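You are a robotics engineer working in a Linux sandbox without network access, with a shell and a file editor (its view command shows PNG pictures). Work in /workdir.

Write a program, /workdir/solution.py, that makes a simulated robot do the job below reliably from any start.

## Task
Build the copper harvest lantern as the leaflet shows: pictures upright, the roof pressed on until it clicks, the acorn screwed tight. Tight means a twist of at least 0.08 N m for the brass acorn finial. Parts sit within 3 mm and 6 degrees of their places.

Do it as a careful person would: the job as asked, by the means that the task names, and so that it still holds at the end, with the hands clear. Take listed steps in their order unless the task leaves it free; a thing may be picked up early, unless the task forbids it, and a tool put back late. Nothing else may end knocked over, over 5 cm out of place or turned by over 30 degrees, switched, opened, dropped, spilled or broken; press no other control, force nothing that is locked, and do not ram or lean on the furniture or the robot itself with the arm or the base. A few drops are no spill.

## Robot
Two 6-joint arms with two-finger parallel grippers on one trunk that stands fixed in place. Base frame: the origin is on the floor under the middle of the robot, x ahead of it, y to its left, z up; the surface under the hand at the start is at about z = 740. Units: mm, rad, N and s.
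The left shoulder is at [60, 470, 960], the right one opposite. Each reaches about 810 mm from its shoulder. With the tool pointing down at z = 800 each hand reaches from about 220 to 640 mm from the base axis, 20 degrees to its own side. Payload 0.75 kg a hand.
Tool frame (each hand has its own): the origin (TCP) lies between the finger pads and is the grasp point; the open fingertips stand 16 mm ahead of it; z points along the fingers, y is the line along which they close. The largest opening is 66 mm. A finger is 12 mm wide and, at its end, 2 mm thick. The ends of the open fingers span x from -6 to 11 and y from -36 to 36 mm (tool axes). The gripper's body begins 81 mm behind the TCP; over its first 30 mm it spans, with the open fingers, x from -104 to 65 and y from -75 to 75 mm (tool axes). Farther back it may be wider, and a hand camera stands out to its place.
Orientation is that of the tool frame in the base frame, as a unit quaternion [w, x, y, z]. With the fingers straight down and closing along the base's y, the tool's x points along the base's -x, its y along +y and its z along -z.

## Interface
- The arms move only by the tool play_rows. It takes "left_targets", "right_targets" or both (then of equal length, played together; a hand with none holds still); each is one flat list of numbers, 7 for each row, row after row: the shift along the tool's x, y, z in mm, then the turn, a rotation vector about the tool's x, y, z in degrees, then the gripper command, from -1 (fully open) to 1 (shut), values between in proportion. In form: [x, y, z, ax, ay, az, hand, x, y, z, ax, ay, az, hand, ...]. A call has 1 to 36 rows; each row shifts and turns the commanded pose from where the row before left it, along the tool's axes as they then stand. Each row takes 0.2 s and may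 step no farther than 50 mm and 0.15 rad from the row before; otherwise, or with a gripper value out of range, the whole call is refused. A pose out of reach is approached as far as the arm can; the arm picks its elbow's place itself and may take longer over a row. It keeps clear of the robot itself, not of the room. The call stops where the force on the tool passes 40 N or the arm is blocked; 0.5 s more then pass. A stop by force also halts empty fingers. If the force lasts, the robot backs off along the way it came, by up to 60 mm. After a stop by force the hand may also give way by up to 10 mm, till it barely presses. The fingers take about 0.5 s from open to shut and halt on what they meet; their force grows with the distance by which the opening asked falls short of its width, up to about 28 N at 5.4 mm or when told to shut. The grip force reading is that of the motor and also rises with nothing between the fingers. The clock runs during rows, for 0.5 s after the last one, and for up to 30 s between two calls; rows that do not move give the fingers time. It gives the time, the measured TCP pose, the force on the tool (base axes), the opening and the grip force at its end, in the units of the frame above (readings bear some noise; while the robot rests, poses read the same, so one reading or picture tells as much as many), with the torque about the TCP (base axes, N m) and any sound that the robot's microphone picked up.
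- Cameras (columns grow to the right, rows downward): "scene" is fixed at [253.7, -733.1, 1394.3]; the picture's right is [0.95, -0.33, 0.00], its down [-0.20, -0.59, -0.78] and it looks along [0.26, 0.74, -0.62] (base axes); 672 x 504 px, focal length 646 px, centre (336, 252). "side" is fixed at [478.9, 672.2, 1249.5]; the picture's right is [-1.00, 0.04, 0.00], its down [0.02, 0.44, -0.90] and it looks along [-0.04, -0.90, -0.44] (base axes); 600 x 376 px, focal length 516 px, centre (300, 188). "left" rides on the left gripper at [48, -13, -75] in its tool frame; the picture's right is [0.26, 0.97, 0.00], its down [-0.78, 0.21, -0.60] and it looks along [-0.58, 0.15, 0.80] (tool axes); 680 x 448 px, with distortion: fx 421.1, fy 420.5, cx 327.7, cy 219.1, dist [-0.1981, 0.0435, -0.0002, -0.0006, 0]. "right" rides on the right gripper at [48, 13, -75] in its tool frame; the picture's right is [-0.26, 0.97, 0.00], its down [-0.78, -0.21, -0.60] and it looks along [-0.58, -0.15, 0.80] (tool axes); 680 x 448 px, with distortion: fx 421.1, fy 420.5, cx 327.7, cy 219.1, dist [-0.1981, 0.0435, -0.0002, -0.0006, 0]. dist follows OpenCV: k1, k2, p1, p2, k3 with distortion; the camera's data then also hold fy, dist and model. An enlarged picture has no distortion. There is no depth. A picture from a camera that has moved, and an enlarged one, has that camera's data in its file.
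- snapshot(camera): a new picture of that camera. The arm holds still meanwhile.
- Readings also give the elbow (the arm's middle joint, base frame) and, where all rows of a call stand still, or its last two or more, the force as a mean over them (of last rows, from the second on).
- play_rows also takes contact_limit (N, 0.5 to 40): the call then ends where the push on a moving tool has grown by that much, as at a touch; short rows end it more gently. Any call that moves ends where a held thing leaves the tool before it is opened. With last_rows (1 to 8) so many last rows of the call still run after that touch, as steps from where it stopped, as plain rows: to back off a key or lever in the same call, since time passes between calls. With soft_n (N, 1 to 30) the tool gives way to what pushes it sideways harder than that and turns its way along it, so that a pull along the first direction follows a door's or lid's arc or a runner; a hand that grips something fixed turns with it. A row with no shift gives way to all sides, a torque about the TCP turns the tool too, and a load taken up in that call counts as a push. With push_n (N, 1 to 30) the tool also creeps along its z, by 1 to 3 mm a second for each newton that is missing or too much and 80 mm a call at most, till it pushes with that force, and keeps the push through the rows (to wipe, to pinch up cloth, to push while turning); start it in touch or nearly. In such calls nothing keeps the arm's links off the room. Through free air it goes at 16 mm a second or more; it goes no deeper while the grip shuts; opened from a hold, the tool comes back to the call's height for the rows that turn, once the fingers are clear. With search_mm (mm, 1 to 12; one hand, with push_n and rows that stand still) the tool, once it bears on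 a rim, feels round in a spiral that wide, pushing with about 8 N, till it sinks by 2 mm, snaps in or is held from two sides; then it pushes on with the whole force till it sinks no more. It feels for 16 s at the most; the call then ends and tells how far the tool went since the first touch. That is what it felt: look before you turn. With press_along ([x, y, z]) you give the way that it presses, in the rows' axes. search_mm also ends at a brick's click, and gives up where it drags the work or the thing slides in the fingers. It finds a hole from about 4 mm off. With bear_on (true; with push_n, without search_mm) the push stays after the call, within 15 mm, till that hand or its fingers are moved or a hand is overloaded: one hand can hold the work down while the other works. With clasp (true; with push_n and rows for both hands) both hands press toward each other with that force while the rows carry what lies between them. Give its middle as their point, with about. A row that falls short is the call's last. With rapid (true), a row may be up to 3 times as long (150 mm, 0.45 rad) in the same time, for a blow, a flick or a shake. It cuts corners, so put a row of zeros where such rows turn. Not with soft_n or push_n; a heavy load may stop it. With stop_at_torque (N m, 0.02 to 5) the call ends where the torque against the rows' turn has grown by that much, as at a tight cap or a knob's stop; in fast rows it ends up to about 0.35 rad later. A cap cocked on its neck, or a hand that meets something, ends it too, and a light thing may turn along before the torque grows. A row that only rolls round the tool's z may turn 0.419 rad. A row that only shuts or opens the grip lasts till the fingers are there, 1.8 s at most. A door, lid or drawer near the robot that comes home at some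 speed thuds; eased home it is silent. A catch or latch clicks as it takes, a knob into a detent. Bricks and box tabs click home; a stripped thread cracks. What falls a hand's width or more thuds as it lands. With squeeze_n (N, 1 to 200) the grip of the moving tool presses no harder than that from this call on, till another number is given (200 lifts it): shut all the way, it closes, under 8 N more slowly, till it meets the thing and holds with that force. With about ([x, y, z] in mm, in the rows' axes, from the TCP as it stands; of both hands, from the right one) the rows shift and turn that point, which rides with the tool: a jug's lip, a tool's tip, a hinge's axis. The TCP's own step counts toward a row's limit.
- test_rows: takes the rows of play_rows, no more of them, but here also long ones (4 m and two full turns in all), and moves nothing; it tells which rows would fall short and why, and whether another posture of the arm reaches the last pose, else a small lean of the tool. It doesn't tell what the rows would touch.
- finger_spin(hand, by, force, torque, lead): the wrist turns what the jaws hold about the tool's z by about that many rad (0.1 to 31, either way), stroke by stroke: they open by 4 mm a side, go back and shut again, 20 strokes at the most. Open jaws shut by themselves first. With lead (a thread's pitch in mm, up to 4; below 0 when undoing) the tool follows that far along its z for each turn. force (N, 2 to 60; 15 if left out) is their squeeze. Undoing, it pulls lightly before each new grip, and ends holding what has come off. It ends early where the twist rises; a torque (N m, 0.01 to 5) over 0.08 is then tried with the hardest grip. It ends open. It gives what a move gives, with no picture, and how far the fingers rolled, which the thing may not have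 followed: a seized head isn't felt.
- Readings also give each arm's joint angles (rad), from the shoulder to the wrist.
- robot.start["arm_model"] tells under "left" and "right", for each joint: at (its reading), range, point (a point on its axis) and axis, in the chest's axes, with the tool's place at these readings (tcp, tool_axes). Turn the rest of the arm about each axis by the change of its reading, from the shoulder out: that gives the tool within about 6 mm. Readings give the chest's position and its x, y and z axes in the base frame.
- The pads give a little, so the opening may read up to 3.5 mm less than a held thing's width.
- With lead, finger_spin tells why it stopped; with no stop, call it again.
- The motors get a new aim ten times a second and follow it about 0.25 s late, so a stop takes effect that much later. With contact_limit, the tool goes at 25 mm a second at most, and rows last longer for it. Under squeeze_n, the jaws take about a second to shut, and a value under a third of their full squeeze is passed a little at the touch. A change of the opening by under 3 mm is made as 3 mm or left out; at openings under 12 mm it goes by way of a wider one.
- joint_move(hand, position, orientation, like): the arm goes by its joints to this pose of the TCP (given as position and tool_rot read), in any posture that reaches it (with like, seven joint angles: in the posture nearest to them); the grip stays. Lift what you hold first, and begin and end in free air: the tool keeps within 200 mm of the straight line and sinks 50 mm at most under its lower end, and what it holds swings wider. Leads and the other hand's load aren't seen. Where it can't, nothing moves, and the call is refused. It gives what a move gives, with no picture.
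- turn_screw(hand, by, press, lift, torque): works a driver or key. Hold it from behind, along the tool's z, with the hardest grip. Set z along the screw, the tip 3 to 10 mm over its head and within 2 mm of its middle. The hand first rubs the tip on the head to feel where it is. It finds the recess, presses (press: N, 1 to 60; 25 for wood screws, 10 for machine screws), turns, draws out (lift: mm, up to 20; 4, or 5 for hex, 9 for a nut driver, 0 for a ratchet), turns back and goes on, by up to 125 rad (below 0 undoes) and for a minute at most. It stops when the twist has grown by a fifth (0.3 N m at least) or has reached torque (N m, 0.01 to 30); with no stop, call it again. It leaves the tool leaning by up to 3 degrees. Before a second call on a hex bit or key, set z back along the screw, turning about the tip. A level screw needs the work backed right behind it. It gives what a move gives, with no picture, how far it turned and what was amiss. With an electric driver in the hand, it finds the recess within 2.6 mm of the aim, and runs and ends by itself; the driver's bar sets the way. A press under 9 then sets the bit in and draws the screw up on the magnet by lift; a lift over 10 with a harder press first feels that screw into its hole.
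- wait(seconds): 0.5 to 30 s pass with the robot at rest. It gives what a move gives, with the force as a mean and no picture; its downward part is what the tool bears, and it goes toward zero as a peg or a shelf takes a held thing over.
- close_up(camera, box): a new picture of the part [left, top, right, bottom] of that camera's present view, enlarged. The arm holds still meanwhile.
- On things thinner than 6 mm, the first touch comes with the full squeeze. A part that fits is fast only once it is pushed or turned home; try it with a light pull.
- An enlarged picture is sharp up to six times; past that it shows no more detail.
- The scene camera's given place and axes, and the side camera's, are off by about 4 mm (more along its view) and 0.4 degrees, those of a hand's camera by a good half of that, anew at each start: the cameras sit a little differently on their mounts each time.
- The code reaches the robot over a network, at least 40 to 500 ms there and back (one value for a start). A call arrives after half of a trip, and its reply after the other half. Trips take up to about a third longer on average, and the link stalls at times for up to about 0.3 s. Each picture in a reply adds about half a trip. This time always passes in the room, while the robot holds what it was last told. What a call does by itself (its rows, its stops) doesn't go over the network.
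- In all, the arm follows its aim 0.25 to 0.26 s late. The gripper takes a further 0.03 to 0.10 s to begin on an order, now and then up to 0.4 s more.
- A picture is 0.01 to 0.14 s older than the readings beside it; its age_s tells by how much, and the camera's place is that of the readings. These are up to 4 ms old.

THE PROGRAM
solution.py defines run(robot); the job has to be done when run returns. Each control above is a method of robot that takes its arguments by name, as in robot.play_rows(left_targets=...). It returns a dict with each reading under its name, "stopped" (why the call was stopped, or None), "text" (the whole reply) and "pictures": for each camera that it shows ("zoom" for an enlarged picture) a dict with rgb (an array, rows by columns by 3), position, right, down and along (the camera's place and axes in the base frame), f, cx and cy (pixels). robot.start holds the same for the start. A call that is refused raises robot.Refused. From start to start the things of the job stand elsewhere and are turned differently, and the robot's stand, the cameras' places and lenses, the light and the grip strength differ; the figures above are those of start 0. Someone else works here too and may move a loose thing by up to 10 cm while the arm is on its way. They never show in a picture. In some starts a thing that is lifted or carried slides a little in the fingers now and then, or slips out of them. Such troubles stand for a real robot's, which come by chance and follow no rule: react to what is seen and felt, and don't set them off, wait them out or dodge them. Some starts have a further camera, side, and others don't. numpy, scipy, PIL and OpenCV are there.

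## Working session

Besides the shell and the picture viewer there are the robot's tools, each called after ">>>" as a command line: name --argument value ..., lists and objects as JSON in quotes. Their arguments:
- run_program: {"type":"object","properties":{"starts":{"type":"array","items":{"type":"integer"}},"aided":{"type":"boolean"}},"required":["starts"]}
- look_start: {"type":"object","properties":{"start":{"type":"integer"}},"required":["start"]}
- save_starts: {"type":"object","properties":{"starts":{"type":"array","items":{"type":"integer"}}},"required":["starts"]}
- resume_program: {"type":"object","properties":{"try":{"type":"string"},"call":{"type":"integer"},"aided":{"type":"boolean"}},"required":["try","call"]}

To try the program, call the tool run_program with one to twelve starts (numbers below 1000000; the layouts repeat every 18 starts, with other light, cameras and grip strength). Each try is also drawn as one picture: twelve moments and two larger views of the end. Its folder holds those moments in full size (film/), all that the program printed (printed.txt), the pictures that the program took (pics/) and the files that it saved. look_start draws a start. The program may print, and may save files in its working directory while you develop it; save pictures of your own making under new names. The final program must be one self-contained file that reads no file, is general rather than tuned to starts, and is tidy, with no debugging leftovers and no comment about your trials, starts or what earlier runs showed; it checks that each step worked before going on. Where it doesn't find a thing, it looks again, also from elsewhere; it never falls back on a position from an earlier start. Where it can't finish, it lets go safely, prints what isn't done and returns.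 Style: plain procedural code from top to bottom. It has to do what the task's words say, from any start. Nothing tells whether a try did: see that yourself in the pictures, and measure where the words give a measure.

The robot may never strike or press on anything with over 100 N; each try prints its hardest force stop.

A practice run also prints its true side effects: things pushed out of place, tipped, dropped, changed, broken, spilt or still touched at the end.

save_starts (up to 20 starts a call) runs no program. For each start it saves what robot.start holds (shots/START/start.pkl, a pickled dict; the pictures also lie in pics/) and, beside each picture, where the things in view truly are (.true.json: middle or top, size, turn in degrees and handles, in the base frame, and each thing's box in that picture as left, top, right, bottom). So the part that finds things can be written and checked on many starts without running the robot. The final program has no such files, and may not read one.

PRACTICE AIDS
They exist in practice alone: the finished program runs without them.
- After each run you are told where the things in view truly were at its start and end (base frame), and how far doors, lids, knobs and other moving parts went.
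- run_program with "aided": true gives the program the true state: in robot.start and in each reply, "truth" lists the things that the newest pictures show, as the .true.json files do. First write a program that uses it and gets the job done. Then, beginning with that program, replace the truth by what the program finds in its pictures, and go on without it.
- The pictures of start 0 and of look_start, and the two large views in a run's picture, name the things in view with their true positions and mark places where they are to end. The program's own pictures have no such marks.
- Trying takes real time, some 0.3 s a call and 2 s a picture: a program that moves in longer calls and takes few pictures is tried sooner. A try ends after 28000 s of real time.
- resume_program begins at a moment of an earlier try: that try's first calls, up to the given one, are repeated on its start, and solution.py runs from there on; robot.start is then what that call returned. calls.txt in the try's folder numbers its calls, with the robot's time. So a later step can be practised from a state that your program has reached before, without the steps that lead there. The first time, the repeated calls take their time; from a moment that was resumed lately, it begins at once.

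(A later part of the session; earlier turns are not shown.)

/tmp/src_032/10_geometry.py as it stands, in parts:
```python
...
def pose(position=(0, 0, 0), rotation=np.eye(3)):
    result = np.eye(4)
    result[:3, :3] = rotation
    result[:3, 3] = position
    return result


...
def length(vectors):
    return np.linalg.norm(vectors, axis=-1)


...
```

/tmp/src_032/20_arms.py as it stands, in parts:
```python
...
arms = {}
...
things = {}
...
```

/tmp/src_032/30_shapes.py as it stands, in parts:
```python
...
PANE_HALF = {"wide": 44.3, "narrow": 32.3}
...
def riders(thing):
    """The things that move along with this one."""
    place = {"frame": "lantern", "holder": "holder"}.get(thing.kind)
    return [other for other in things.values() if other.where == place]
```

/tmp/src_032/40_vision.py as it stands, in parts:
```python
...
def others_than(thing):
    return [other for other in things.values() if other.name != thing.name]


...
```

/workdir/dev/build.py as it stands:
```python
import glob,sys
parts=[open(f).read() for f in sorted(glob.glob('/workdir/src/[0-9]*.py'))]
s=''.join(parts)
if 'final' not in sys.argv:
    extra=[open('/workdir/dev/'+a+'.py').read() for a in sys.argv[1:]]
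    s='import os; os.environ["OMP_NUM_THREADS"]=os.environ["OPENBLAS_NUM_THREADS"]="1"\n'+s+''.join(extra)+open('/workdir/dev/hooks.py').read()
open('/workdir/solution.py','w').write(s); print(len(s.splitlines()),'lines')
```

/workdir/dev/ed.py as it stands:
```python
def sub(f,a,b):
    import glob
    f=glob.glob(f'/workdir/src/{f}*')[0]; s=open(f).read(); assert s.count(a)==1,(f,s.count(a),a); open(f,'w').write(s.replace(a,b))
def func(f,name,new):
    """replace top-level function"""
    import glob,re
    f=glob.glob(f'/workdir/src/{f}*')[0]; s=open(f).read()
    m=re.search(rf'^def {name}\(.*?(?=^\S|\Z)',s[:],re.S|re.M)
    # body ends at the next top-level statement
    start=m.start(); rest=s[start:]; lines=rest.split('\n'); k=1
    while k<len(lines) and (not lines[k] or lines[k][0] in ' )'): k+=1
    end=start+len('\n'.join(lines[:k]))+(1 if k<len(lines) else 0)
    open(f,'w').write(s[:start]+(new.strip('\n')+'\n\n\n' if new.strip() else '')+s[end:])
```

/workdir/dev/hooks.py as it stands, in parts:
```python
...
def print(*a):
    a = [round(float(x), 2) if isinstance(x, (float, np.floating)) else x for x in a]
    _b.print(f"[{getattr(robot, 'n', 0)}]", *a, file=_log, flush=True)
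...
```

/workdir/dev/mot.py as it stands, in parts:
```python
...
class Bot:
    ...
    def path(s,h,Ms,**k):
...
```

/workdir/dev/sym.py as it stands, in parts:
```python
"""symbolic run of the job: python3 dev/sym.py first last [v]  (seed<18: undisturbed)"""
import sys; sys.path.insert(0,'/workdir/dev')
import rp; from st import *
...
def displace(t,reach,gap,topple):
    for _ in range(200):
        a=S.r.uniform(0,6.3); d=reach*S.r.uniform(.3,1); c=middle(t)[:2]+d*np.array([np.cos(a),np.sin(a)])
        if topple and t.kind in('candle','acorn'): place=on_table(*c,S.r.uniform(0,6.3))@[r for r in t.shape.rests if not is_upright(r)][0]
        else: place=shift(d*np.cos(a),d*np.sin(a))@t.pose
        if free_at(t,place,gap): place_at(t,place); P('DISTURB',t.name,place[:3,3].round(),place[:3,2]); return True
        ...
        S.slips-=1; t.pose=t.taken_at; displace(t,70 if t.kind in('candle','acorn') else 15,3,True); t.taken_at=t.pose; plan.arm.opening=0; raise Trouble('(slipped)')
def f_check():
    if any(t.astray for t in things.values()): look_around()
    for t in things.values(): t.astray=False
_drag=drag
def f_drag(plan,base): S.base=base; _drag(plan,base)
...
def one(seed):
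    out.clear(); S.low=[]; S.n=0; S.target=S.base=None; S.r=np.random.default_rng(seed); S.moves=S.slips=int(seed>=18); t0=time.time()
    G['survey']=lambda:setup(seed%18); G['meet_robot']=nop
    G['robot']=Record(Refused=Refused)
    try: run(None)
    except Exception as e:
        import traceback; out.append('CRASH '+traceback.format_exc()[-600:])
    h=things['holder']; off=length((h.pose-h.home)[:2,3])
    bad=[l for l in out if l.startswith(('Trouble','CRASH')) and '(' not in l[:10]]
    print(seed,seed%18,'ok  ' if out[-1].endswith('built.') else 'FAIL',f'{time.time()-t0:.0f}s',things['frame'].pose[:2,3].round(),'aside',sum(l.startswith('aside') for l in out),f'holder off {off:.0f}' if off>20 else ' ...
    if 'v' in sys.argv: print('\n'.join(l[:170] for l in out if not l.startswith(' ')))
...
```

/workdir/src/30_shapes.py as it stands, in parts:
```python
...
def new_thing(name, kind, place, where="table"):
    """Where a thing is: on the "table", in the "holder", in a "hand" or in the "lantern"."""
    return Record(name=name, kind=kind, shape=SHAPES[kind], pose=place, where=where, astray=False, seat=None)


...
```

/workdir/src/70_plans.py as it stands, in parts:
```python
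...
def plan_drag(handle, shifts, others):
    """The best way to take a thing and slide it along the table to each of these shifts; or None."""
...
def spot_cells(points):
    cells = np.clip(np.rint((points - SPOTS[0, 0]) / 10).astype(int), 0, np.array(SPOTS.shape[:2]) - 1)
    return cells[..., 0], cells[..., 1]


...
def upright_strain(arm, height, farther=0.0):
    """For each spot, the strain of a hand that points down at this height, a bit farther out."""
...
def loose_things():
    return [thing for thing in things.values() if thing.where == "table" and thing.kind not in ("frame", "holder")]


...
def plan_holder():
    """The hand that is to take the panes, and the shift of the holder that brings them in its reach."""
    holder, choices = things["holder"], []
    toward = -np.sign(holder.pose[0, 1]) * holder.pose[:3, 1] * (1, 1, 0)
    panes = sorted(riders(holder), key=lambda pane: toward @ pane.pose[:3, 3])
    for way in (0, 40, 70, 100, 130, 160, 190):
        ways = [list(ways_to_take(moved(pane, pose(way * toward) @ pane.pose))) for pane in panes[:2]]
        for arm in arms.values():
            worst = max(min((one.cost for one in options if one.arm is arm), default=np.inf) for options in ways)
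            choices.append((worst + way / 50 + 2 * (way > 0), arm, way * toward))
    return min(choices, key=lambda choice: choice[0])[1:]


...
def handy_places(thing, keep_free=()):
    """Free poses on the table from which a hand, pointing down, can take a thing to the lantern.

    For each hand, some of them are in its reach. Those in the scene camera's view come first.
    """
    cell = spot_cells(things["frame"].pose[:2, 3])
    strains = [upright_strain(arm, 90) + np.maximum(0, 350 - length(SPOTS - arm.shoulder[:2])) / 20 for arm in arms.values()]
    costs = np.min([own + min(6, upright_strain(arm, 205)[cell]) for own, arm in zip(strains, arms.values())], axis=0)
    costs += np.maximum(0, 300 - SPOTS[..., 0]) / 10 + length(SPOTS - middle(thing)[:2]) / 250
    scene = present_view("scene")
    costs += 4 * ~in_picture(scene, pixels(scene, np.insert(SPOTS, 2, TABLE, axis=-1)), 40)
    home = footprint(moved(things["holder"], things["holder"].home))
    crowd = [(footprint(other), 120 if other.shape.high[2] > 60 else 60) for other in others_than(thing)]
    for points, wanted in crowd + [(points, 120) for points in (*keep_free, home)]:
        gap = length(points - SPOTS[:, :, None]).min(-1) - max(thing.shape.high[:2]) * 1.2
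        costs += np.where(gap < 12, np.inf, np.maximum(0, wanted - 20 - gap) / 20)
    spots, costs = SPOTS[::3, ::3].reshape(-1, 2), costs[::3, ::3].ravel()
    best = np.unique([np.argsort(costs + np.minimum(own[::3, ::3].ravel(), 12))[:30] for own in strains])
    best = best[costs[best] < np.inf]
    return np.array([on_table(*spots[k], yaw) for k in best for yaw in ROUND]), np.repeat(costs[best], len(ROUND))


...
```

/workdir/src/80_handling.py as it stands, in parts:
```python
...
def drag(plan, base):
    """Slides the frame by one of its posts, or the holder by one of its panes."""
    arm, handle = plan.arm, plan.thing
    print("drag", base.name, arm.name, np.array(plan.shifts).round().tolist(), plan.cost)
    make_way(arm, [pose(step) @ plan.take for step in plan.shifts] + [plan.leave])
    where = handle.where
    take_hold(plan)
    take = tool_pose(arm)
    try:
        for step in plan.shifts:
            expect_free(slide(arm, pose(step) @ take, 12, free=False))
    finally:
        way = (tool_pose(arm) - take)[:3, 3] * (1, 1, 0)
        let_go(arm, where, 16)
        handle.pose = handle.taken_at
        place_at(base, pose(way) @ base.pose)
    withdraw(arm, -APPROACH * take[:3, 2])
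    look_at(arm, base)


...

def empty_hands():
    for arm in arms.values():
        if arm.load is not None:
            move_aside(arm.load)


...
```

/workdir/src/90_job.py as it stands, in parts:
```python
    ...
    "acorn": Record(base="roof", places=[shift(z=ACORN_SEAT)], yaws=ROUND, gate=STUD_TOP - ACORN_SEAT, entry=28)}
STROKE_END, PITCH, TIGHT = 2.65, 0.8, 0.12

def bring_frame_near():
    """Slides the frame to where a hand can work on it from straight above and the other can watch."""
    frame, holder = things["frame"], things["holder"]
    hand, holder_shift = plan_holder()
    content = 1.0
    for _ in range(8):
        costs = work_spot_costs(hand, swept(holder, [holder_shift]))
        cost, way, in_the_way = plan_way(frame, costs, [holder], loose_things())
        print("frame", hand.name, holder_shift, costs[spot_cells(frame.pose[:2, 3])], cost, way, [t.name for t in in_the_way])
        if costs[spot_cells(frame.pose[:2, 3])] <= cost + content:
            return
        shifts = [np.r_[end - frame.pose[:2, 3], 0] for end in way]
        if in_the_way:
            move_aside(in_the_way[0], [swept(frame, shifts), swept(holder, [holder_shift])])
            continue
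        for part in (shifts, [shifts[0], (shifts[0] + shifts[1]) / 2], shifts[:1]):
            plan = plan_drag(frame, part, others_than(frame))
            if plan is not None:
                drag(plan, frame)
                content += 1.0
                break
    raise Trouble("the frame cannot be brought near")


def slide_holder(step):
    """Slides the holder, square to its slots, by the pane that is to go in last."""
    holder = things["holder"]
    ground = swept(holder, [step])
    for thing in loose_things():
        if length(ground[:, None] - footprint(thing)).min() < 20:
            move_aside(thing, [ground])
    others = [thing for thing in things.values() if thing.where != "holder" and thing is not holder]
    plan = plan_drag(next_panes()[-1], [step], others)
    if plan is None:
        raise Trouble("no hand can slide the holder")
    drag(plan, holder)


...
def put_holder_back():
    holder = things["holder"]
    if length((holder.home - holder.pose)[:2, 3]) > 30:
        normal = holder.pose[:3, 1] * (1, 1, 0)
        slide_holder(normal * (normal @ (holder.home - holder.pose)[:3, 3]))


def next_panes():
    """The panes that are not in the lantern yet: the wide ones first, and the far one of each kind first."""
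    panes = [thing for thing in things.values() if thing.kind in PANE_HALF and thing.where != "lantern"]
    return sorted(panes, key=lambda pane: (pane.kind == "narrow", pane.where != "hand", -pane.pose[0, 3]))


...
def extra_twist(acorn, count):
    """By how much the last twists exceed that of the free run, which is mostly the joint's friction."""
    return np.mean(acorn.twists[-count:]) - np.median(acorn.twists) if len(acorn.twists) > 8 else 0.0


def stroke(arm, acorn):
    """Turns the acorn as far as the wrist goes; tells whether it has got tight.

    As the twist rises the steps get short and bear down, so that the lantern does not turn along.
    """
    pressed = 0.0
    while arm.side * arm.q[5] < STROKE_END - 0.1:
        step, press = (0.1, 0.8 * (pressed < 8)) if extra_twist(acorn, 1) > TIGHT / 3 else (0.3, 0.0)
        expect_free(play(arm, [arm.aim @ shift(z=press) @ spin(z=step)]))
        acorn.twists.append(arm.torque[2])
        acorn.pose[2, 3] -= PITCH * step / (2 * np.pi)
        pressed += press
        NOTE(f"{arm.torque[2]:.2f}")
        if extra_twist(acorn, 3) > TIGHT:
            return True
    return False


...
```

View /tmp/m.png

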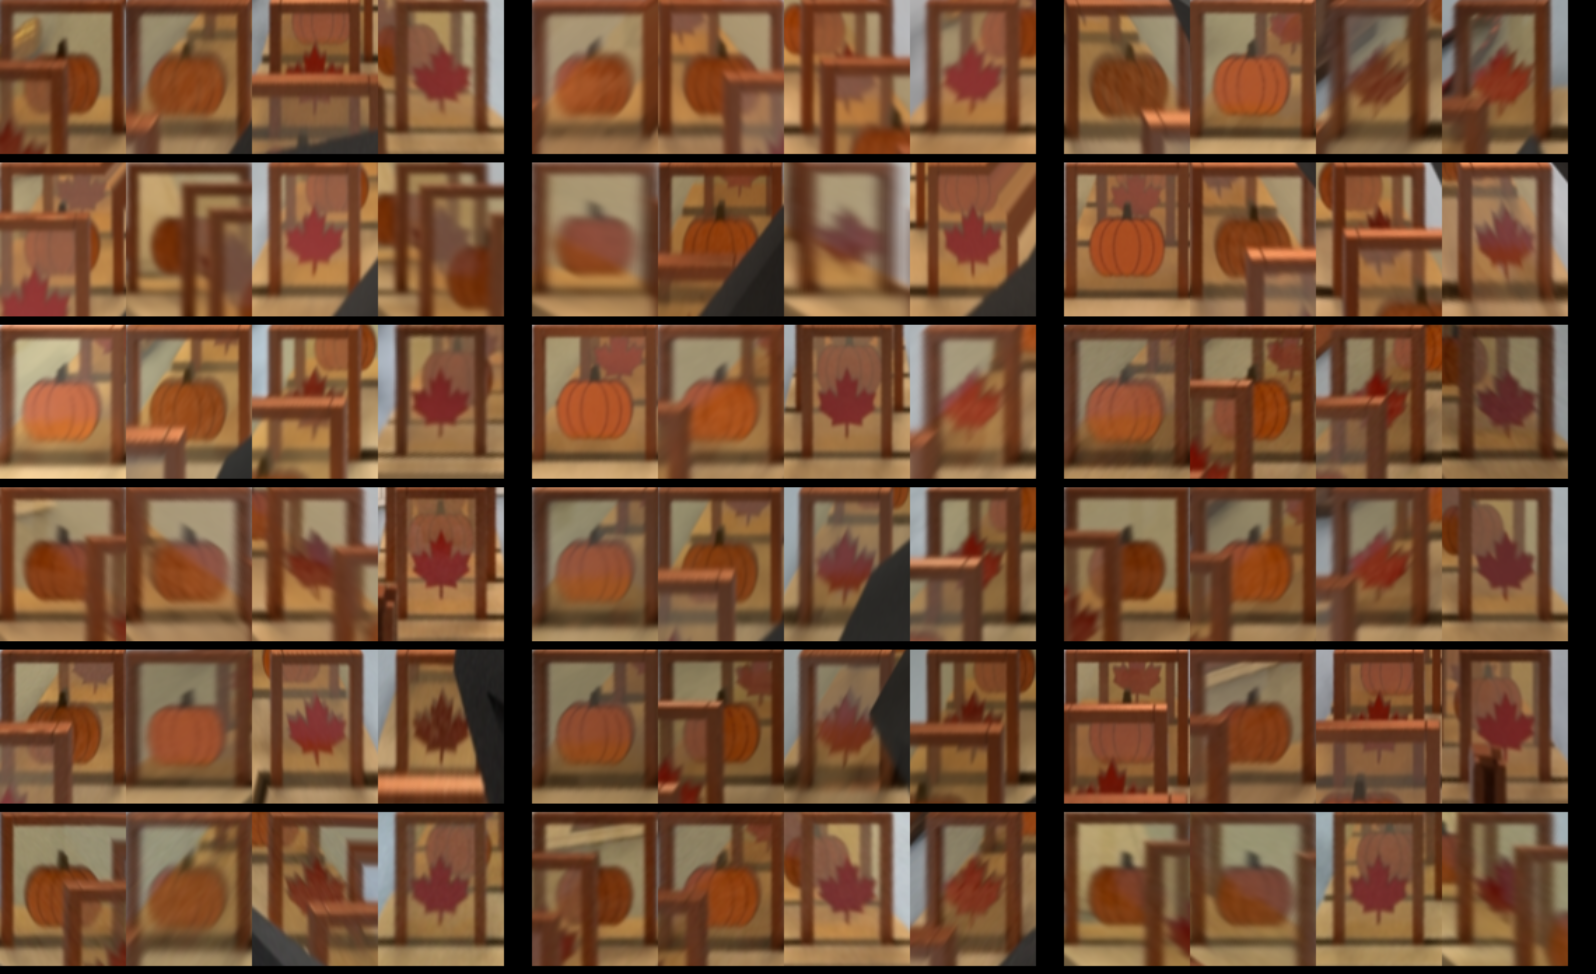

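```bash
cd /workdir && python3 - <<'EOF'
import re,glob,numpy as np
for d in sorted(glob.glob('runs/03[012]_*')+glob.glob('runs/029_*')):
    L=[l for l in open(d+'/log.txt') if ' stroke ' in l]
    if not L: continue
    S=[[float(x) for x in l.split('stroke')[1].split('[')[0].split()[1:]] for l in L]; a=np.concatenate(S); m=np.median(a)
    s=''; 
    for k in S[-2:]: s+=' '.join('%d'%round(100*(x-m)) for x in k)+' / '
    mv=re.findall(r'lantern moved \[(.*)\]',open(d+'/log.txt').read())
    print(d[-7:],'base %.2f sd %.3f max %.2f'%(m,a[:90].std(),a[:90].max()-m),'|',' '.join(s.split()[-15:]),'turn',mv and mv[-1].split()[-1])
EOF
```

```text
start19 base 0.13 sd 0.018 max 0.03 | 1 -1 4 -1 -1 1 3 -2 -2 6 11 / 12 14 / turn -11.43
start20 base 0.12 sd 0.022 max 0.05 | -1 2 -2 0 -1 3 -1 3 4 1 / 11 13 30 / turn -9.55
start22 base 0.13 sd 0.025 max 0.05 | 3 -1 1 -2 0 0 0 / -4 5 5 12 14 21 / turn -29.44
start24 base 0.11 sd 0.021 max 0.05 | -6 2 -4 0 -2 -3 0 1 0 7 8 / 12 29 / turn -5.22
start26 base 0.11 sd 0.022 max 0.03 | 2 -1 1 -3 -3 -4 -4 -1 0 5 / 11 14 13 / turn -7.22
start27 base 0.09 sd 0.023 max 0.06 | -2 -2 2 1 -2 -2 1 -2 -2 2 / 16 16 18 / turn -2.32
start29 base 0.11 sd 0.026 max 0.06 | -4 5 0 -1 2 0 1 -1 6 / 6 13 14 17 / turn -17.1
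start33 base 0.11 sd 0.019 max 0.05 | 5 0 0 -2 -1 3 -4 -5 0 0 / 14 17 24 / turn -8.55
start34 base 0.11 sd 0.025 max 0.06 | 1 0 0 3 0 -1 0 -2 / 2 1 15 15 29 / turn -9.47
start35 base 0.11 sd 0.023 max 0.06 | 1 0 -2 0 1 1 -1 3 -3 / 4 12 15 19 / turn -11.91
start28 base 0.10 sd 0.024 max 0.07 | 1 -3 -1 -1 -2 -1 3 -3 -3 7 8 11 16 27 / turn -5.49
start25 base 0.13 sd 0.020 max 0.03 | -7 3 0 -3 -1 0 4 1 2 0 10 / 14 29 / turn -4.63
start36 base 0.12 sd 0.023 max 0.05 | 1 -6 -2 -4 1 -1 -4 1 -1 1 10 / 16 15 / turn -5.64
start37 base 0.13 sd 0.019 max 0.05 | 1 1 -2 4 3 1 3 1 -4 9 10 / 13 25 / turn -1.47
start38 base 0.12 sd 0.021 max 0.04 | 1 -3 -1 1 -4 1 2 -1 -2 -1 2 6 17 28 / turn -4.36
start39 base 0.11 sd 0.020 max 0.04 | -2 -2 -3 -2 -3 -1 -4 5 6 / 9 11 10 24 / turn -1.95
start42 base 0.10 sd 0.023 max 0.06 | -4 -4 -1 -1 -1 0 4 -1 2 -2 2 12 / 24 / turn -5.75
start44 base 0.11 sd 0.017 max 0.04 | 1 -2 3 -1 -1 -2 / -1 0 3 9 12 13 27 / turn -10.5
start45 base 0.09 sd 0.027 max 0.06 | -3 -1 -6 -3 1 1 -4 1 1 5 12 9 / 16 / turn -2.61
start48 base 0.12 sd 0.030 max 0.08 | 1 1 -6 6 -4 0 1 1 6 / 4 6 11 30 / turn -4.75
start49 base 0.14 sd 0.022 max 0.04 | 1 1 4 -2 -3 1 1 -1 -4 / 1 10 10 15 / turn -9.25
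start50 base 0.12 sd 0.029 max 0.06 | 2 3 -2 3 -5 1 4 1 3 / 9 14 12 36 / turn -24.51
```

```bash
cd /workdir && python3 - <<'EOF'
import sys; sys.path.insert(0,'/workdir/dev')
from ed import *
sub('90','STROKE_END, PITCH, TIGHT = 2.65, 0.8, 0.12','STROKE_END, PITCH, TIGHT = 2.65, 0.8, 0.105')
sub('90','        if extra_twist(acorn, 3) > TIGHT:\n','        if extra_twist(acorn, 3) > 1.35 * TIGHT or extra_twist(acorn, 8) > TIGHT:\n')
sub('90','extra_twist(acorn, 1) > TIGHT / 3','extra_twist(acorn, 1) > 0.4 * TIGHT')
sub('90','''        if costs[spot_cells(frame.pose[:2, 3])] <= cost + content:
            return
''','''        if costs[spot_cells(frame.pose[:2, 3])] <= cost + content:
            frame.home = frame.pose
            return
''')
sub('90','plan = plan_drag(frame, part, others_than(frame))','plan = plan_drag(frame, part, [holder, *riders(holder), *loose_things()])')
sub('90','''def slide_holder(step):''','''def is_displaced(thing, distance):
    return thing.home is not None and length((thing.home - thing.pose)[:2, 3]) > distance


def slide_holder(step):''')
sub('90','''    if length((holder.home - holder.pose)[:2, 3]) > 30:''','''    if is_displaced(holder, 30):''')
sub('90','''            empty_hands()
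            return step()''','''            empty_hands()
            if is_displaced(things["frame"], 40) and len(next_panes()) > 0:
                bring_frame_near()
            return step()''')
sub('30','where=where, astray=False, seat=None)','where=where,\n                  astray=False, seat=None, home=None)')
s=open('/workdir/dev/sym.py').read()
s=s.replace("def f_check():\n","def f_check():\n    S.checks+=1\n    if S.checks==S.shove: displace(things[S.whom],100,20,False)\n")
s=s.replace("t0=time.time()\n","t0=time.time(); S.checks=0; S.shove=S.r.integers(2,12) if seed>=180 else -1; S.whom='holder' if seed>=360 else 'frame'\n    if seed>=180: S.moves=S.slips=0\n")
open('/workdir/dev/sym.py','w').write(s)
EOF
(python3 dev/sym.py 180 191 > /tmp/s1.txt 2>&1 &); timeout 560 python3 dev/sym.py 192 203 2>&1 | cut -c1-200; sleep 15; cut -c1-200 /tmp/s1.txt
```

```text
192 12 ok   19s [325. 235.] aside 1 
193 13 FAIL 122s [306. -47.] aside 25  Trouble: no hand can bring the acorn to its place.
194 14 ok   37s [331.   4.] aside 2 
195 15 ok   23s [280. -30.] aside 1 
196 16 ok   21s [405. -87.] aside 2 
197 17 FAIL 120s [334. -20.] aside 25  Trouble: no hand can bring the acorn to its place.
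198 0 ok   26s [290. -40.] aside 2 
199 1 ok   24s [298.  15.] aside 2 
200 2 ok   33s [280. -40.] aside 3 
201 3 ok   25s [290. -30.] aside 2 
202 4 ok   26s [290. -40.] aside 3 
203 5 ok   29s [290. -20.] aside 3 
180 0 ok   25s [280. -30.] aside 2 
181 1 ok   24s [280. -10.] aside 2 
182 2 ok   28s [280. -40.] aside 3 
183 3 FAIL 16s [365. -67.] aside 0  Trouble: no hand can move the acorn.
184 4 ok   24s [280. -30.] aside 3 
185 5 ok   28s [303.   9.] aside 19  Trouble: no hand can bring the second narrow pane to its place. lower_to<set_in<set_pane_in:frame lower_to<set_in<set_pane_in:first wide pane
186 6 ok   26s [280. -30.] aside 3 
187 7 ok   22s [264. -47.] aside 2 
188 8 ok   23s [280. -30.] aside 3 
189 9 ok   41s [280. -90.] aside 4  lower_to<set_in<set_pane_in:frame
190 10 ok   31s [280. -30.] aside 3 
191 11 ok   40s [280. -40.] aside 3 
```

```bash
cd /workdir && python3 - <<'EOF'
import sys; sys.path.insert(0,'/workdir/dev')
from ed import *
sub('70','''    costs = np.min([own + min(6, upright_strain(arm, 205)[cell]) for own, arm in zip(strains, arms.values())], axis=0)
''','''    height, worst = (232, 20) if thing.kind == "acorn" else (205, 6)
    costs = np.min([own + min(worst, upright_strain(arm, height)[cell]) for own, arm in zip(strains, arms.values())], axis=0)
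''')
EOF
(python3 dev/sym.py [183,185] v > /tmp/s1.txt 2>&1 &); timeout 560 python3 dev/sym.py [193,197] v 2>&1 | cut -c1-150 | grep -v "^first\|^second" | head -60; sleep 15; cut -c1-150 /tmp/s1.txt | uniq | head -70
```

```text
193 13 ok   25s [306. -47.] aside 2 
frame right [-0. -0.  0.] inf 7.69 [array([440., -20.]), array([280., -30.])] ['candle']
aside candle left 0 0 [320. 160. 740.] 7.24
frame right [-0. -0.  0.] inf 3.35 [array([440., -20.]), array([280., -30.])] []
drag frame left [[-122.0, -59.0, 0.0], [-282.0, -69.0, 0.0]] 1.18
frame right [-0. -0.  0.] 1.08 1.08 [array([280., -30.]), array([280., -30.])] []
candle left 0 1.59
ring left 0 5.93
DISTURB frame [306. -47. 740.] [ 0. -0.  1.]
roof left 20 1.14
press right []
aside acorn left 40 57 [470. -80. 740.] 16.25
acorn right 0 4.01
The lantern is built.
197 17 ok   31s [334. -20.] aside 3  Trouble: no hand can move the acorn.
frame right [-120.17  -49.58    0.  ] inf 1.69 [array([411.05,  47.7 ]), array([290., -30.])] []
drag frame left [[0.0, 0.0, 0.0], [-121.0, -78.0, 0.0]] 0.6
frame right [-120.17  -49.58    0.  ] 0.73 0.73 [array([290., -30.]), array([290., -30.])] []
aside candle right 50 50 [ 380. -200.  740.] 6.6
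candle right 0 1.4
ring left 0 6.14
drag holder right [[-120.0, -50.0, 0.0]] 2.29
drag holder right [[120.0, 50.0, -0.0]] 0.8
roof left 10 0.79
press right []
DISTURB frame [334. -20. 741.] [0.01 0.   1.  ]
aside acorn left 44 53 [230. 100. 740.] 24.13
Trouble: no hand can move the acorn.
Trouble: no hand can move the acorn.
Trouble: no hand can move the acorn.
aside acorn right 10 10 [ 380. -200.  740.] 9.76
acorn right 0 2.38
The lantern is built.
183 3 FAIL 17s [365. -67.] aside 0  Trouble: no hand can move the acorn.
frame right [-0.  0. -0.] inf 1.65 [array([332.71,  80.54]), array([280., -30.])] []
drag frame left [[0.0, 0.0, 0.0], [-53.0, -111.0, 0.0]] 0.6
frame right [-0.  0. -0.] 0.84 0.84 [array([280., -30.]), array([280., -30.])] []
candle right 10 2.61
ring right 0 6.04
second wide pane right 10 3.36
first wide pane right 2 1.92
second narrow pane right 1 1.29
first narrow pane right 2 1.15
roof left 20 1.68
press right []
DISTURB frame [365. -67. 740.] [0. 0. 1.]
Trouble: no hand can move the acorn.
Giving up: no hand can move the acorn.
Not done: screw the acorn on tight.
185 5 ok   31s [303.   9.] aside 19  Trouble: no hand can bring the second narrow pane to its place. lower_to<set_in<set_pane_in:frame lower_to<set_in
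frame right [-0.  0.  0.] inf 3.61 [array([360.,  20.]), array([290., -20.])] []
drag frame left [[-43.0, -19.0, 0.0], [-113.0, -59.0, 0.0]] 0.6
frame right [-0.  0.  0.] 2.45 2.45 [array([290., -20.]), array([290., -20.])] []
aside candle right 30 30 [ 560. -290.  740.] 2.53
candle right 0 1.48
ring left 0 5.75
DISTURB frame [303.   9. 741.] [ 0.01 -0.    1.  ]
first wide pane right 2 2.29
second wide pane right 10 2.23
first narrow pane right 2 1.08
aside second narrow pane right 2 0 [ 376.48 -159.44  747.7 ] 0.6
aside second narrow pane right 0 0 [ 342.05 -143.36  747.79] 0.6
aside second narrow pane right 0 0 [ 376.48 -159.44  747.7 ] 0.6
aside second narrow pane right 0 0 [ 342.05 -143.36  747.79] 0.6
Trouble: no hand can bring the second narrow pane to its place.
aside second narrow pane right 0 0 [ 376.48 -159.44  747.7 ] 0.6
aside second narrow pane right 0 0 [ 342.05 -143.36  747.79] 0.6
aside second narrow pane right 0 0 [ 376.48 -159.44  747.7 ] 0.6
aside second narrow pane right 0 0 [ 342.05 -143.36  747.79] 0.6
Trouble: no hand can bring the second narrow pane to its place.
aside second narrow pane right 0 0 [ 376.48 -159.44  747.7 ] 1.58
aside second narrow pane right 10 10 [ 342.05 -143.36  747.79] 1.84
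aside second narrow pane right 0 0 [ 376.48 -159.44  747.7 ] 1.19
aside second narrow pane right 10 10 [ 342.05 -143.36  747.79] 0.95
Trouble: no hand can bring the second narrow pane to its place.
aside second narrow pane right 0 0 [ 376.48 -159.44  747.7 ] 1.77
aside second narrow pane right 0 0 [ 342.05 -143.36  747.79] 3.28
aside second narrow pane right 0 0 [ 376.48 -159.44  747.7 ] 1.82
aside second narrow pane right 0 0 [ 342.05 -143.36  747.79] 2.2
Trouble: no hand can bring the second narrow pane to its place.
second narrow pane right 30 14.99
roof left 10 0.74
press left []
aside acorn left 44 44 [538.5  204.72 754.3 ] 16.15
aside acorn left 40 57 [530. 190. 740.] 10.07
acorn left 0 3.47
The lantern is built.
```

```bash
cd /workdir && python3 - <<'EOF'
import sys; sys.path.insert(0,'/workdir/dev')
from ed import *
sub('90','''if is_displaced(things["frame"], 40) and len(next_panes()) > 0:''','''if is_displaced(things["frame"], 15) and things["roof"].where != "lantern":''')
sub('90','''        for part in (shifts, [shifts[0], (shifts[0] + shifts[1]) / 2], shifts[:1]):
            plan = plan_drag(frame, part,''','''        handles = [frame] + [thing for thing in riders(frame) if thing.kind in PANE_HALF]
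        for part, handle in product((shifts, [shifts[0], (shifts[0] + shifts[1]) / 2], shifts[:1]), handles):
            plan = plan_drag(handle, part,''')
sub('80','"""Slides the frame by one of its posts, or the holder by one of its panes."""','"""Slides the frame or the holder by a post or a pane."""')
EOF
(timeout 560 python3 dev/sym.py "[185,180,182,184,186,187,194,196,199,204,205,206,207,208]" > /tmp/s1.txt 2>&1 &); timeout 560 python3 dev/sym.py 0 17 2>&1 | cut -c1-150; sleep 5; cut -c1-150 /tmp/s1.txt
```

```text
0 0 ok   22s [290. -30.] aside 2 
1 1 ok   22s [300. -20.] aside 2 
2 2 ok   27s [280. -40.] aside 3 
3 3 ok   17s [280. -30.] aside 1 
4 4 ok   24s [280. -30.] aside 3 
5 5 ok   26s [290. -20.] aside 3 
6 6 ok   23s [280. -30.] aside 3 
7 7 ok   21s [280. -10.] aside 2 
8 8 ok   20s [290. -20.] aside 3 
9 9 ok   38s [280. -90.] aside 4  lower_to<set_in<set_pane_in:frame
10 10 ok   28s [280. -30.] aside 3 
11 11 ok   38s [280. -30.] aside 3 
12 12 ok   17s [290. 200.] aside 1 
13 13 ok   24s [280. -30.] aside 2 
14 14 ok   18s [290. -30.] aside 1 
15 15 ok   20s [280. -30.] aside 1 
16 16 ok   35s [370. -90.] aside 3 
17 17 ok   24s [290. -30.] aside 2 
185 5 ok   29s [290. -20.] aside 3 
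180 0 ok   25s [280. -30.] aside 2 
182 2 ok   29s [280. -40.] aside 3 
184 4 ok   26s [280. -30.] aside 3 
186 6 ok   25s [280. -30.] aside 3 
187 7 ok   21s [264. -47.] aside 2 
194 14 ok   36s [331.   4.] aside 2 
196 16 ok   23s [280. -30.] aside 2 
199 1 ok   23s [290. -20.] aside 2 
204 6 ok   24s [280. -30.] aside 3 
205 7 ok   24s [280. -10.] aside 2 
206 8 ok   22s [290. -20.] aside 3 
207 9 ok   40s [280. -90.] aside 4  lower_to<set_in<set_pane_in:frame
208 10 FAIL 20s [325. -16.] aside 2  CRASH 83, in one
    try: run(None)
         ~~~^^^^^^
  File "/workdir/src/90_job.py", line 365, in run
    attempt(to_do[0][1])
    ~~~~~~~^^^^^^^^^^^^^
  File "/workdir/src/90_job.py", line 337, in attempt
    bring_frame_near()
    ~~~~~~~~~~~~~~~~^^
  File "/workdir/src/90_job.py", line 19, in bring_frame_near
    hand, holder_shift = plan_holder()
                         ~~~~~~~~~~~^^
  File "/workdir/src/70_plans.py", line 236, in plan_holder
    worst = max(min((one.cost for one in options if one.arm is arm), default=np.inf) for options in ways)
ValueError: max() iterable argument is empty
```

```bash
cd /workdir && python3 - <<'EOF'
import sys; sys.path.insert(0,'/workdir/dev')
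from ed import *
sub('70','''            worst = max(min((one.cost for one in options if one.arm is arm), default=np.inf) for options in ways)
''','''            costs = [min((one.cost for one in options if one.arm is arm), default=np.inf) for options in ways]
''')
sub('70','choices.append((worst + way / 50','choices.append((max(costs, default=0) + way / 50')
EOF
python3 dev/sym.py [208] | cut -c1-200; python3 dev/build.py keep && rm -rf /tmp/src_033 && cp -r src /tmp/src_033
```

```text
208 10 ok   32s [280.  30.] aside 3 
2306 lines
```

>>> run_program --starts '[43,46,47,51,52,53,54,56,57,58,59,63]'

```text
start 43: the program ran to its end; ended at 1091 s after 772 calls; force stops 0; side effects: none; picture: runs/033_start43/film.png
truly, at the start (base frame, mm): copper lantern frame middle [331.0, 145.0, 804.0], turned 14.0 degrees; slim flameless candle middle [593.0, 433.0, 787.0], turned 77.0 degrees; red berry ring middle [382.0, 301.0, 746.0], turned -141.0 degrees; wide pumpkin pane middle [531.0, -104.0, 803.0], turned -124.0 degrees; wide pumpkin pane middle [468.0, -61.0, 803.0], turned -124.0 degrees; narrow leaf pane middle [499.0, -82.0, 803.0], turned -124.0 degrees; narrow leaf pane middle [437.0, -39.0, 803.0], turned -124.0 degrees; copper lantern roof middle [554.0, 260.0, 772.0], turned -117.0 degrees; brass acorn finial middle [597.0, 118.0, 752.0], turned -15.0 degrees; large orange stacking pumpkin middle [530.0, -1000.0, 762.0], turned -90.0 degrees
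truly, at the end (base frame, mm): copper lantern frame middle [292.0, -19.0, 804.0], turned -8.0 degrees; slim flameless candle middle [292.0, -20.0, 803.0], turned 67.0 degrees; red berry ring middle [292.0, -21.0, 768.0], turned 155.0 degrees; wide pumpkin pane middle [288.0, -55.0, 811.0], turned 172.0 degrees; wide pumpkin pane middle [297.0, 16.0, 811.0], turned 172.0 degrees; narrow leaf pane middle [245.0, -13.0, 811.0], turned -98.0 degrees; narrow leaf pane middle [340.0, -26.0, 811.0], turned -98.0 degrees; copper lantern roof middle [292.0, -19.0, 894.0], turned 172.0 degrees; brass acorn finial middle [292.0, -19.0, 936.0], turned 78.0 degrees

start 46: the program ran to its end; ended at 1464 s after 871 calls; force stops 0; side effects: none; picture: runs/033_start46/film.png
truly, at the start (base frame, mm): copper lantern frame middle [550.0, -1.0, 804.0], turned -77.0 degrees; slim flameless candle middle [424.0, 32.0, 787.0], turned 144.0 degrees; red berry ring middle [435.0, 136.0, 746.0], turned -27.0 degrees; wide pumpkin pane middle [481.0, -189.0, 803.0], turned -75.0 degrees; wide pumpkin pane middle [407.0, -209.0, 803.0], turned -75.0 degrees; narrow leaf pane middle [444.0, -199.0, 803.0], turned -75.0 degrees; narrow leaf pane middle [371.0, -219.0, 803.0], turned -75.0 degrees; copper lantern roof middle [504.0, 331.0, 772.0], turned -144.0 degrees; brass acorn finial middle [358.0, -66.0, 752.0], turned -127.0 degrees; pane holder middle [428.0, -203.0, 752.0], turned -75.0 degrees
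truly, at the end (base frame, mm): copper lantern frame middle [290.0, -33.0, 804.0], turned -90.0 degrees; slim flameless candle middle [290.0, -34.0, 803.0], turned 55.0 degrees; red berry ring middle [290.0, -34.0, 768.0], turned -133.0 degrees; wide pumpkin pane middle [254.0, -33.0, 811.0], turned 90.0 degrees; wide pumpkin pane middle [326.0, -33.0, 811.0], turned -91.0 degrees; narrow leaf pane middle [290.0, -81.0, 811.0], turned 0.0 degrees; narrow leaf pane middle [291.0, 15.0, 811.0], turned 180.0 degrees; copper lantern roof middle [290.0, -33.0, 894.0], turned 90.0 degrees; brass acorn finial middle [290.0, -33.0, 936.0], turned -77.0 degrees

start 47: the program ran to its end; ended at 1358 s after 880 calls; force stops 0; side effects: none; picture: runs/033_start47/film.png
truly, at the start (base frame, mm): copper lantern frame middle [417.0, 94.0, 804.0], turned -7.0 degrees; slim flameless candle middle [439.0, 196.0, 787.0], turned -61.0 degrees; red berry ring middle [552.0, 71.0, 746.0], turned 139.0 degrees; wide pumpkin pane middle [563.0, -113.0, 803.0], turned -93.0 degrees; wide pumpkin pane middle [487.0, -109.0, 803.0], turned -93.0 degrees; narrow leaf pane middle [525.0, -111.0, 803.0], turned -93.0 degrees; narrow leaf pane middle [449.0, -106.0, 803.0], turned -93.0 degrees; copper lantern roof middle [615.0, 299.0, 772.0], turned -79.0 degrees; brass acorn finial middle [306.0, 149.0, 752.0], turned 177.0 degrees; pane holder middle [508.0, -110.0, 752.0], turned -93.0 degrees
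truly, at the end (base frame, mm): copper lantern frame middle [292.0, -19.0, 804.0], turned -25.0 degrees; slim flameless candle middle [292.0, -19.0, 803.0], turned -87.0 degrees; red berry ring middle [292.0, -20.0, 768.0], turned 171.0 degrees; wide pumpkin pane middle [278.0, -52.0, 811.0], turned 155.0 degrees; wide pumpkin pane middle [308.0, 14.0, 811.0], turned 156.0 degrees; narrow leaf pane middle [249.0, 1.0, 811.0], turned 65.0 degrees; narrow leaf pane middle [336.0, -39.0, 811.0], turned 65.0 degrees; copper lantern roof middle [292.0, -19.0, 894.0], turned 155.0 degrees; brass acorn finial middle [292.0, -19.0, 936.0], turned 127.0 degrees

start 51: the program ran to its end; ended at 1484 s after 877 calls; force stops 0; side effects: none; picture: runs/033_start51/film.png
truly, at the start (base frame, mm): copper lantern frame middle [583.0, 141.0, 804.0], turned -63.0 degrees; slim flameless candle middle [460.0, 178.0, 787.0], turned -43.0 degrees; red berry ring middle [315.0, 242.0, 746.0], turned -48.0 degrees; wide pumpkin pane middle [546.0, -70.0, 803.0], turned -58.0 degrees; wide pumpkin pane middle [482.0, -110.0, 803.0], turned -58.0 degrees; narrow leaf pane middle [514.0, -90.0, 803.0], turned -58.0 degrees; narrow leaf pane middle [450.0, -130.0, 803.0], turned -58.0 degrees; copper lantern roof middle [404.0, 444.0, 772.0], turned 108.0 degrees; brass acorn finial middle [319.0, 63.0, 752.0], turned -121.0 degrees; pane holder middle [500.0, -99.0, 752.0], turned -58.0 degrees
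truly, at the end (base frame, mm): copper lantern frame middle [284.0, -25.0, 804.0], turned -61.0 degrees; slim flameless candle middle [284.0, -26.0, 803.0], turned -179.0 degrees; red berry ring middle [284.0, -25.0, 768.0], turned -48.0 degrees; wide pumpkin pane middle [252.0, -43.0, 811.0], turned 119.0 degrees; wide pumpkin pane middle [315.0, -8.0, 811.0], turned -61.0 degrees; narrow leaf pane middle [307.0, -67.0, 811.0], turned 29.0 degrees; narrow leaf pane middle [261.0, 17.0, 811.0], turned 29.0 degrees; copper lantern roof middle [284.0, -25.0, 894.0], turned 119.0 degrees; brass acorn finial middle [284.0, -25.0, 936.0], turned 14.0 degrees

start 52: the program ran to its end; ended at 1439 s after 990 calls; force stops 0; side effects: none; picture: runs/033_start52/film.png
truly, at the start (base frame, mm): copper lantern frame middle [518.0, 60.0, 804.0], turned -113.0 degrees; slim flameless candle middle [279.0, -70.0, 787.0], turned 122.0 degrees; red berry ring middle [284.0, 6.0, 746.0], turned -7.0 degrees; wide pumpkin pane middle [600.0, -169.0, 803.0], turned -99.0 degrees; wide pumpkin pane middle [525.0, -157.0, 803.0], turned -99.0 degrees; narrow leaf pane middle [562.0, -163.0, 803.0], turned -99.0 degrees; narrow leaf pane middle [487.0, -151.0, 803.0], turned -99.0 degrees; copper lantern roof middle [349.0, 205.0, 772.0], turned -161.0 degrees; brass acorn finial middle [299.0, -139.0, 752.0], turned -115.0 degrees; pane holder middle [546.0, -160.0, 752.0], turned -99.0 degrees
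truly, at the end (base frame, mm): copper lantern frame middle [289.0, -16.0, 804.0], turned -121.0 degrees; slim flameless candle middle [289.0, -17.0, 803.0], turned 176.0 degrees; red berry ring middle [290.0, -16.0, 768.0], turned -157.0 degrees; wide pumpkin pane middle [258.0, 2.0, 811.0], turned -121.0 degrees; wide pumpkin pane middle [320.0, -34.0, 811.0], turned -121.0 degrees; narrow leaf pane middle [265.0, -58.0, 811.0], turned -31.0 degrees; narrow leaf pane middle [313.0, 25.0, 811.0], turned 149.0 degrees; copper lantern roof middle [289.0, -16.0, 894.0], turned 59.0 degrees; brass acorn finial middle [289.0, -16.0, 936.0], turned 33.0 degrees

start 53: the program ran to its end; ended at 1563 s after 940 calls; force stops 0; side effects: none; picture: runs/033_start53/film.png
truly, at the start (base frame, mm): copper lantern frame middle [409.0, 48.0, 804.0], turned -67.0 degrees; slim flameless candle middle [581.0, -10.0, 787.0], turned 112.0 degrees; red berry ring middle [357.0, 366.0, 746.0], turned -91.0 degrees; wide pumpkin pane middle [636.0, -117.0, 803.0], turned -67.0 degrees; wide pumpkin pane middle [565.0, -146.0, 803.0], turned -67.0 degrees; narrow leaf pane middle [600.0, -131.0, 803.0], turned -67.0 degrees; narrow leaf pane middle [530.0, -160.0, 803.0], turned -67.0 degrees; copper lantern roof middle [593.0, 282.0, 772.0], turned -39.0 degrees; brass acorn finial middle [596.0, 115.0, 752.0], turned -169.0 degrees
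truly, at the end (base frame, mm): copper lantern frame middle [304.0, -16.0, 804.0], turned -113.0 degrees; slim flameless candle middle [304.0, -15.0, 803.0], turned 178.0 degrees; red berry ring middle [304.0, -15.0, 768.0], turned 141.0 degrees; wide pumpkin pane middle [271.0, -1.0, 811.0], turned 67.0 degrees; wide pumpkin pane middle [338.0, -29.0, 811.0], turned 67.0 degrees; narrow leaf pane middle [285.0, -59.0, 811.0], turned -23.0 degrees; narrow leaf pane middle [323.0, 29.0, 811.0], turned 157.0 degrees; copper lantern roof middle [304.0, -16.0, 894.0], turned -113.0 degrees; brass acorn finial middle [304.0, -16.0, 936.0], turned 14.0 degrees

start 54: the program ran to its end; ended at 1657 s after 1116 calls; force stops 0; side effects: none; picture: runs/033_start54/film.png
truly, at the start (base frame, mm): copper lantern frame middle [433.0, -64.0, 804.0], turned -108.0 degrees; slim flameless candle middle [303.0, -191.0, 787.0], turned 74.0 degrees; red berry ring middle [483.0, 68.0, 746.0], turned 41.0 degrees; wide pumpkin pane middle [543.0, -274.0, 803.0], turned -110.0 degrees; wide pumpkin pane middle [471.0, -248.0, 803.0], turned -110.0 degrees; narrow leaf pane middle [507.0, -261.0, 803.0], turned -110.0 degrees; narrow leaf pane middle [436.0, -234.0, 803.0], turned -110.0 degrees; copper lantern roof middle [625.0, 83.0, 772.0], turned -98.0 degrees; brass acorn finial middle [638.0, -207.0, 752.0], turned 47.0 degrees; pane holder middle [491.0, -255.0, 752.0], turned -110.0 degrees
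truly, at the end (base frame, mm): copper lantern frame middle [303.0, -27.0, 804.0], turned -140.0 degrees; slim flameless candle middle [303.0, -27.0, 803.0], turned 175.0 degrees; red berry ring middle [303.0, -28.0, 768.0], turned -97.0 degrees; wide pumpkin pane middle [326.0, -55.0, 811.0], turned 40.0 degrees; wide pumpkin pane middle [280.0, 1.0, 811.0], turned -140.0 degrees; narrow leaf pane middle [267.0, -58.0, 811.0], turned -50.0 degrees; narrow leaf pane middle [340.0, 3.0, 811.0], turned -50.0 degrees; copper lantern roof middle [303.0, -27.0, 894.0], turned -140.0 degrees; brass acorn finial middle [303.0, -27.0, 936.0], turned 27.0 degrees

start 56: the program ran to its end; ended at 1528 s after 985 calls; force stops 0; side effects: none; picture: runs/033_start56/film.png
truly, at the start (base frame, mm): copper lantern frame middle [476.0, 32.0, 804.0], turned 67.0 degrees; slim flameless candle middle [333.0, 217.0, 787.0], turned -83.0 degrees; red berry ring middle [333.0, -15.0, 746.0], turned -74.0 degrees; wide pumpkin pane middle [471.0, -141.0, 803.0], turned -97.0 degrees; wide pumpkin pane middle [396.0, -133.0, 803.0], turned -97.0 degrees; narrow leaf pane middle [433.0, -137.0, 803.0], turned -97.0 degrees; narrow leaf pane middle [358.0, -128.0, 803.0], turned -97.0 degrees; copper lantern roof middle [485.0, 267.0, 772.0], turned 151.0 degrees; brass acorn finial middle [574.0, -119.0, 752.0], turned 55.0 degrees; pane holder middle [417.0, -135.0, 752.0], turned -97.0 degrees
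truly, at the end (base frame, mm): copper lantern frame middle [286.0, -19.0, 804.0], turned 62.0 degrees; slim flameless candle middle [286.0, -18.0, 803.0], turned -63.0 degrees; red berry ring middle [287.0, -17.0, 768.0], turned 52.0 degrees; wide pumpkin pane middle [254.0, -1.0, 811.0], turned 62.0 degrees; wide pumpkin pane middle [318.0, -35.0, 811.0], turned -118.0 degrees; narrow leaf pane middle [264.0, -61.0, 811.0], turned -28.0 degrees; narrow leaf pane middle [308.0, 24.0, 811.0], turned 152.0 degrees; copper lantern roof middle [286.0, -19.0, 894.0], turned 62.0 degrees; brass acorn finial middle [286.0, -19.0, 936.0], turned -123.0 degrees

start 57: the program ran to its end; ended at 1285 s after 834 calls; force stops 0; side effects: none; picture: runs/033_start57/film.png
truly, at the start (base frame, mm): copper lantern frame middle [329.0, 78.0, 804.0], turned 114.0 degrees; slim flameless candle middle [545.0, -132.0, 787.0], turned 30.0 degrees; red berry ring middle [403.0, -146.0, 746.0], turned -143.0 degrees; wide pumpkin pane middle [606.0, -299.0, 803.0], turned -99.0 degrees; wide pumpkin pane middle [531.0, -288.0, 803.0], turned -99.0 degrees; narrow leaf pane middle [568.0, -293.0, 803.0], turned -99.0 degrees; narrow leaf pane middle [493.0, -282.0, 803.0], turned -99.0 degrees; copper lantern roof middle [556.0, 107.0, 772.0], turned -75.0 degrees; brass acorn finial middle [464.0, -45.0, 752.0], turned -86.0 degrees; pane holder middle [551.0, -291.0, 752.0], turned -99.0 degrees; lantern leaflet middle [758.0, -168.0, 873.0], turned -88.0 degrees
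truly, at the end (base frame, mm): copper lantern frame middle [296.0, -16.0, 804.0], turned 109.0 degrees; slim flameless candle middle [296.0, -16.0, 803.0], turned 98.0 degrees; red berry ring middle [296.0, -16.0, 768.0], turned 27.0 degrees; wide pumpkin pane middle [262.0, -27.0, 811.0], turned -71.0 degrees; wide pumpkin pane middle [330.0, -5.0, 811.0], turned -71.0 degrees; narrow leaf pane middle [311.0, -61.0, 811.0], turned 19.0 degrees; narrow leaf pane middle [281.0, 30.0, 811.0], turned 19.0 degrees; copper lantern roof middle [296.0, -16.0, 894.0], turned -71.0 degrees; brass acorn finial middle [296.0, -16.0, 936.0], turned 80.0 degrees

start 58: the program ran to its end; ended at 1266 s after 823 calls; force stops 0; side effects: none; picture: runs/033_start58/film.png
truly, at the start (base frame, mm): copper lantern frame middle [586.0, -120.0, 804.0], turned 34.0 degrees; slim flameless candle middle [446.0, -115.0, 787.0], turned -41.0 degrees; red berry ring middle [356.0, 189.0, 746.0], turned -36.0 degrees; wide pumpkin pane middle [579.0, -284.0, 803.0], turned -74.0 degrees; wide pumpkin pane middle [506.0, -304.0, 803.0], turned -74.0 degrees; narrow leaf pane middle [542.0, -294.0, 803.0], turned -74.0 degrees; narrow leaf pane middle [469.0, -315.0, 803.0], turned -74.0 degrees; copper lantern roof middle [541.0, 175.0, 772.0], turned 152.0 degrees; brass acorn finial middle [418.0, 7.0, 752.0], turned -177.0 degrees
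truly, at the end (base frame, mm): copper lantern frame middle [298.0, -40.0, 804.0], turned 27.0 degrees; slim flameless candle middle [298.0, -40.0, 803.0], turned -13.0 degrees; red berry ring middle [298.0, -40.0, 768.0], turned 146.0 degrees; wide pumpkin pane middle [282.0, -7.0, 811.0], turned 27.0 degrees; wide pumpkin pane middle [314.0, -71.0, 811.0], turned 27.0 degrees; narrow leaf pane middle [255.0, -61.0, 811.0], turned -63.0 degrees; narrow leaf pane middle [341.0, -18.0, 811.0], turned -63.0 degrees; copper lantern roof middle [298.0, -40.0, 894.0], turned -153.0 degrees; brass acorn finial middle [298.0, -40.0, 936.0], turned -113.0 degrees

start 59: the program ran to its end; ended at 1528 s after 871 calls; force stops 0; side effects: none; picture: runs/033_start59/film.png
truly, at the start (base frame, mm): copper lantern frame middle [407.0, 41.0, 804.0], turned -132.0 degrees; slim flameless candle middle [601.0, -100.0, 787.0], turned 83.0 degrees; red berry ring middle [374.0, 259.0, 746.0], turned -169.0 degrees; wide pumpkin pane middle [448.0, -189.0, 803.0], turned -115.0 degrees; wide pumpkin pane middle [379.0, -157.0, 803.0], turned -115.0 degrees; narrow leaf pane middle [413.0, -173.0, 803.0], turned -115.0 degrees; narrow leaf pane middle [344.0, -141.0, 803.0], turned -115.0 degrees; copper lantern roof middle [608.0, 277.0, 772.0], turned 67.0 degrees; brass acorn finial middle [576.0, 42.0, 752.0], turned -139.0 degrees; pane holder middle [398.0, -166.0, 752.0], turned -115.0 degrees
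truly, at the end (base frame, mm): copper lantern frame middle [311.0, -23.0, 804.0], turned -150.0 degrees; slim flameless candle middle [311.0, -23.0, 803.0], turned 113.0 degrees; red berry ring middle [313.0, -23.0, 768.0], turned -115.0 degrees; wide pumpkin pane middle [292.0, 8.0, 811.0], turned -150.0 degrees; wide pumpkin pane middle [328.0, -55.0, 811.0], turned -150.0 degrees; narrow leaf pane middle [269.0, -47.0, 811.0], turned -60.0 degrees; narrow leaf pane middle [353.0, 1.0, 811.0], turned 120.0 degrees; copper lantern roof middle [311.0, -23.0, 894.0], turned 30.0 degrees; brass acorn finial middle [311.0, -23.0, 936.0], turned -70.0 degrees

start 63: the program ran to its end; ended at 1516 s after 958 calls; force stops 0; side effects: none; picture: runs/033_start63/film.png
truly, at the start (base frame, mm): copper lantern frame middle [356.0, 41.0, 804.0], turned 162.0 degrees; slim flameless candle middle [510.0, 150.0, 787.0], turned 163.0 degrees; red berry ring middle [305.0, 226.0, 746.0], turned -93.0 degrees; wide pumpkin pane middle [632.0, -29.0, 803.0], turned -105.0 degrees; wide pumpkin pane middle [559.0, -9.0, 803.0], turned -105.0 degrees; narrow leaf pane middle [596.0, -19.0, 803.0], turned -105.0 degrees; narrow leaf pane middle [522.0, 1.0, 803.0], turned -105.0 degrees; copper lantern roof middle [502.0, 301.0, 772.0], turned 78.0 degrees; brass acorn finial middle [540.0, -179.0, 752.0], turned -154.0 degrees; pane holder middle [579.0, -15.0, 752.0], turned -105.0 degrees
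truly, at the end (base frame, mm): copper lantern frame middle [291.0, -102.0, 804.0], turned 156.0 degrees; slim flameless candle middle [291.0, -103.0, 803.0], turned -160.0 degrees; red berry ring middle [291.0, -103.0, 768.0], turned 177.0 degrees; wide pumpkin pane middle [277.0, -135.0, 811.0], turned 156.0 degrees; wide pumpkin pane middle [306.0, -69.0, 811.0], turned -24.0 degrees; narrow leaf pane middle [247.0, -83.0, 811.0], turned -114.0 degrees; narrow leaf pane middle [335.0, -121.0, 811.0], turned 66.0 degrees; copper lantern roof middle [291.0, -102.0, 894.0], turned 156.0 degrees; brass acorn finial middle [291.0, -102.0, 936.0], turned -34.0 degrees
```

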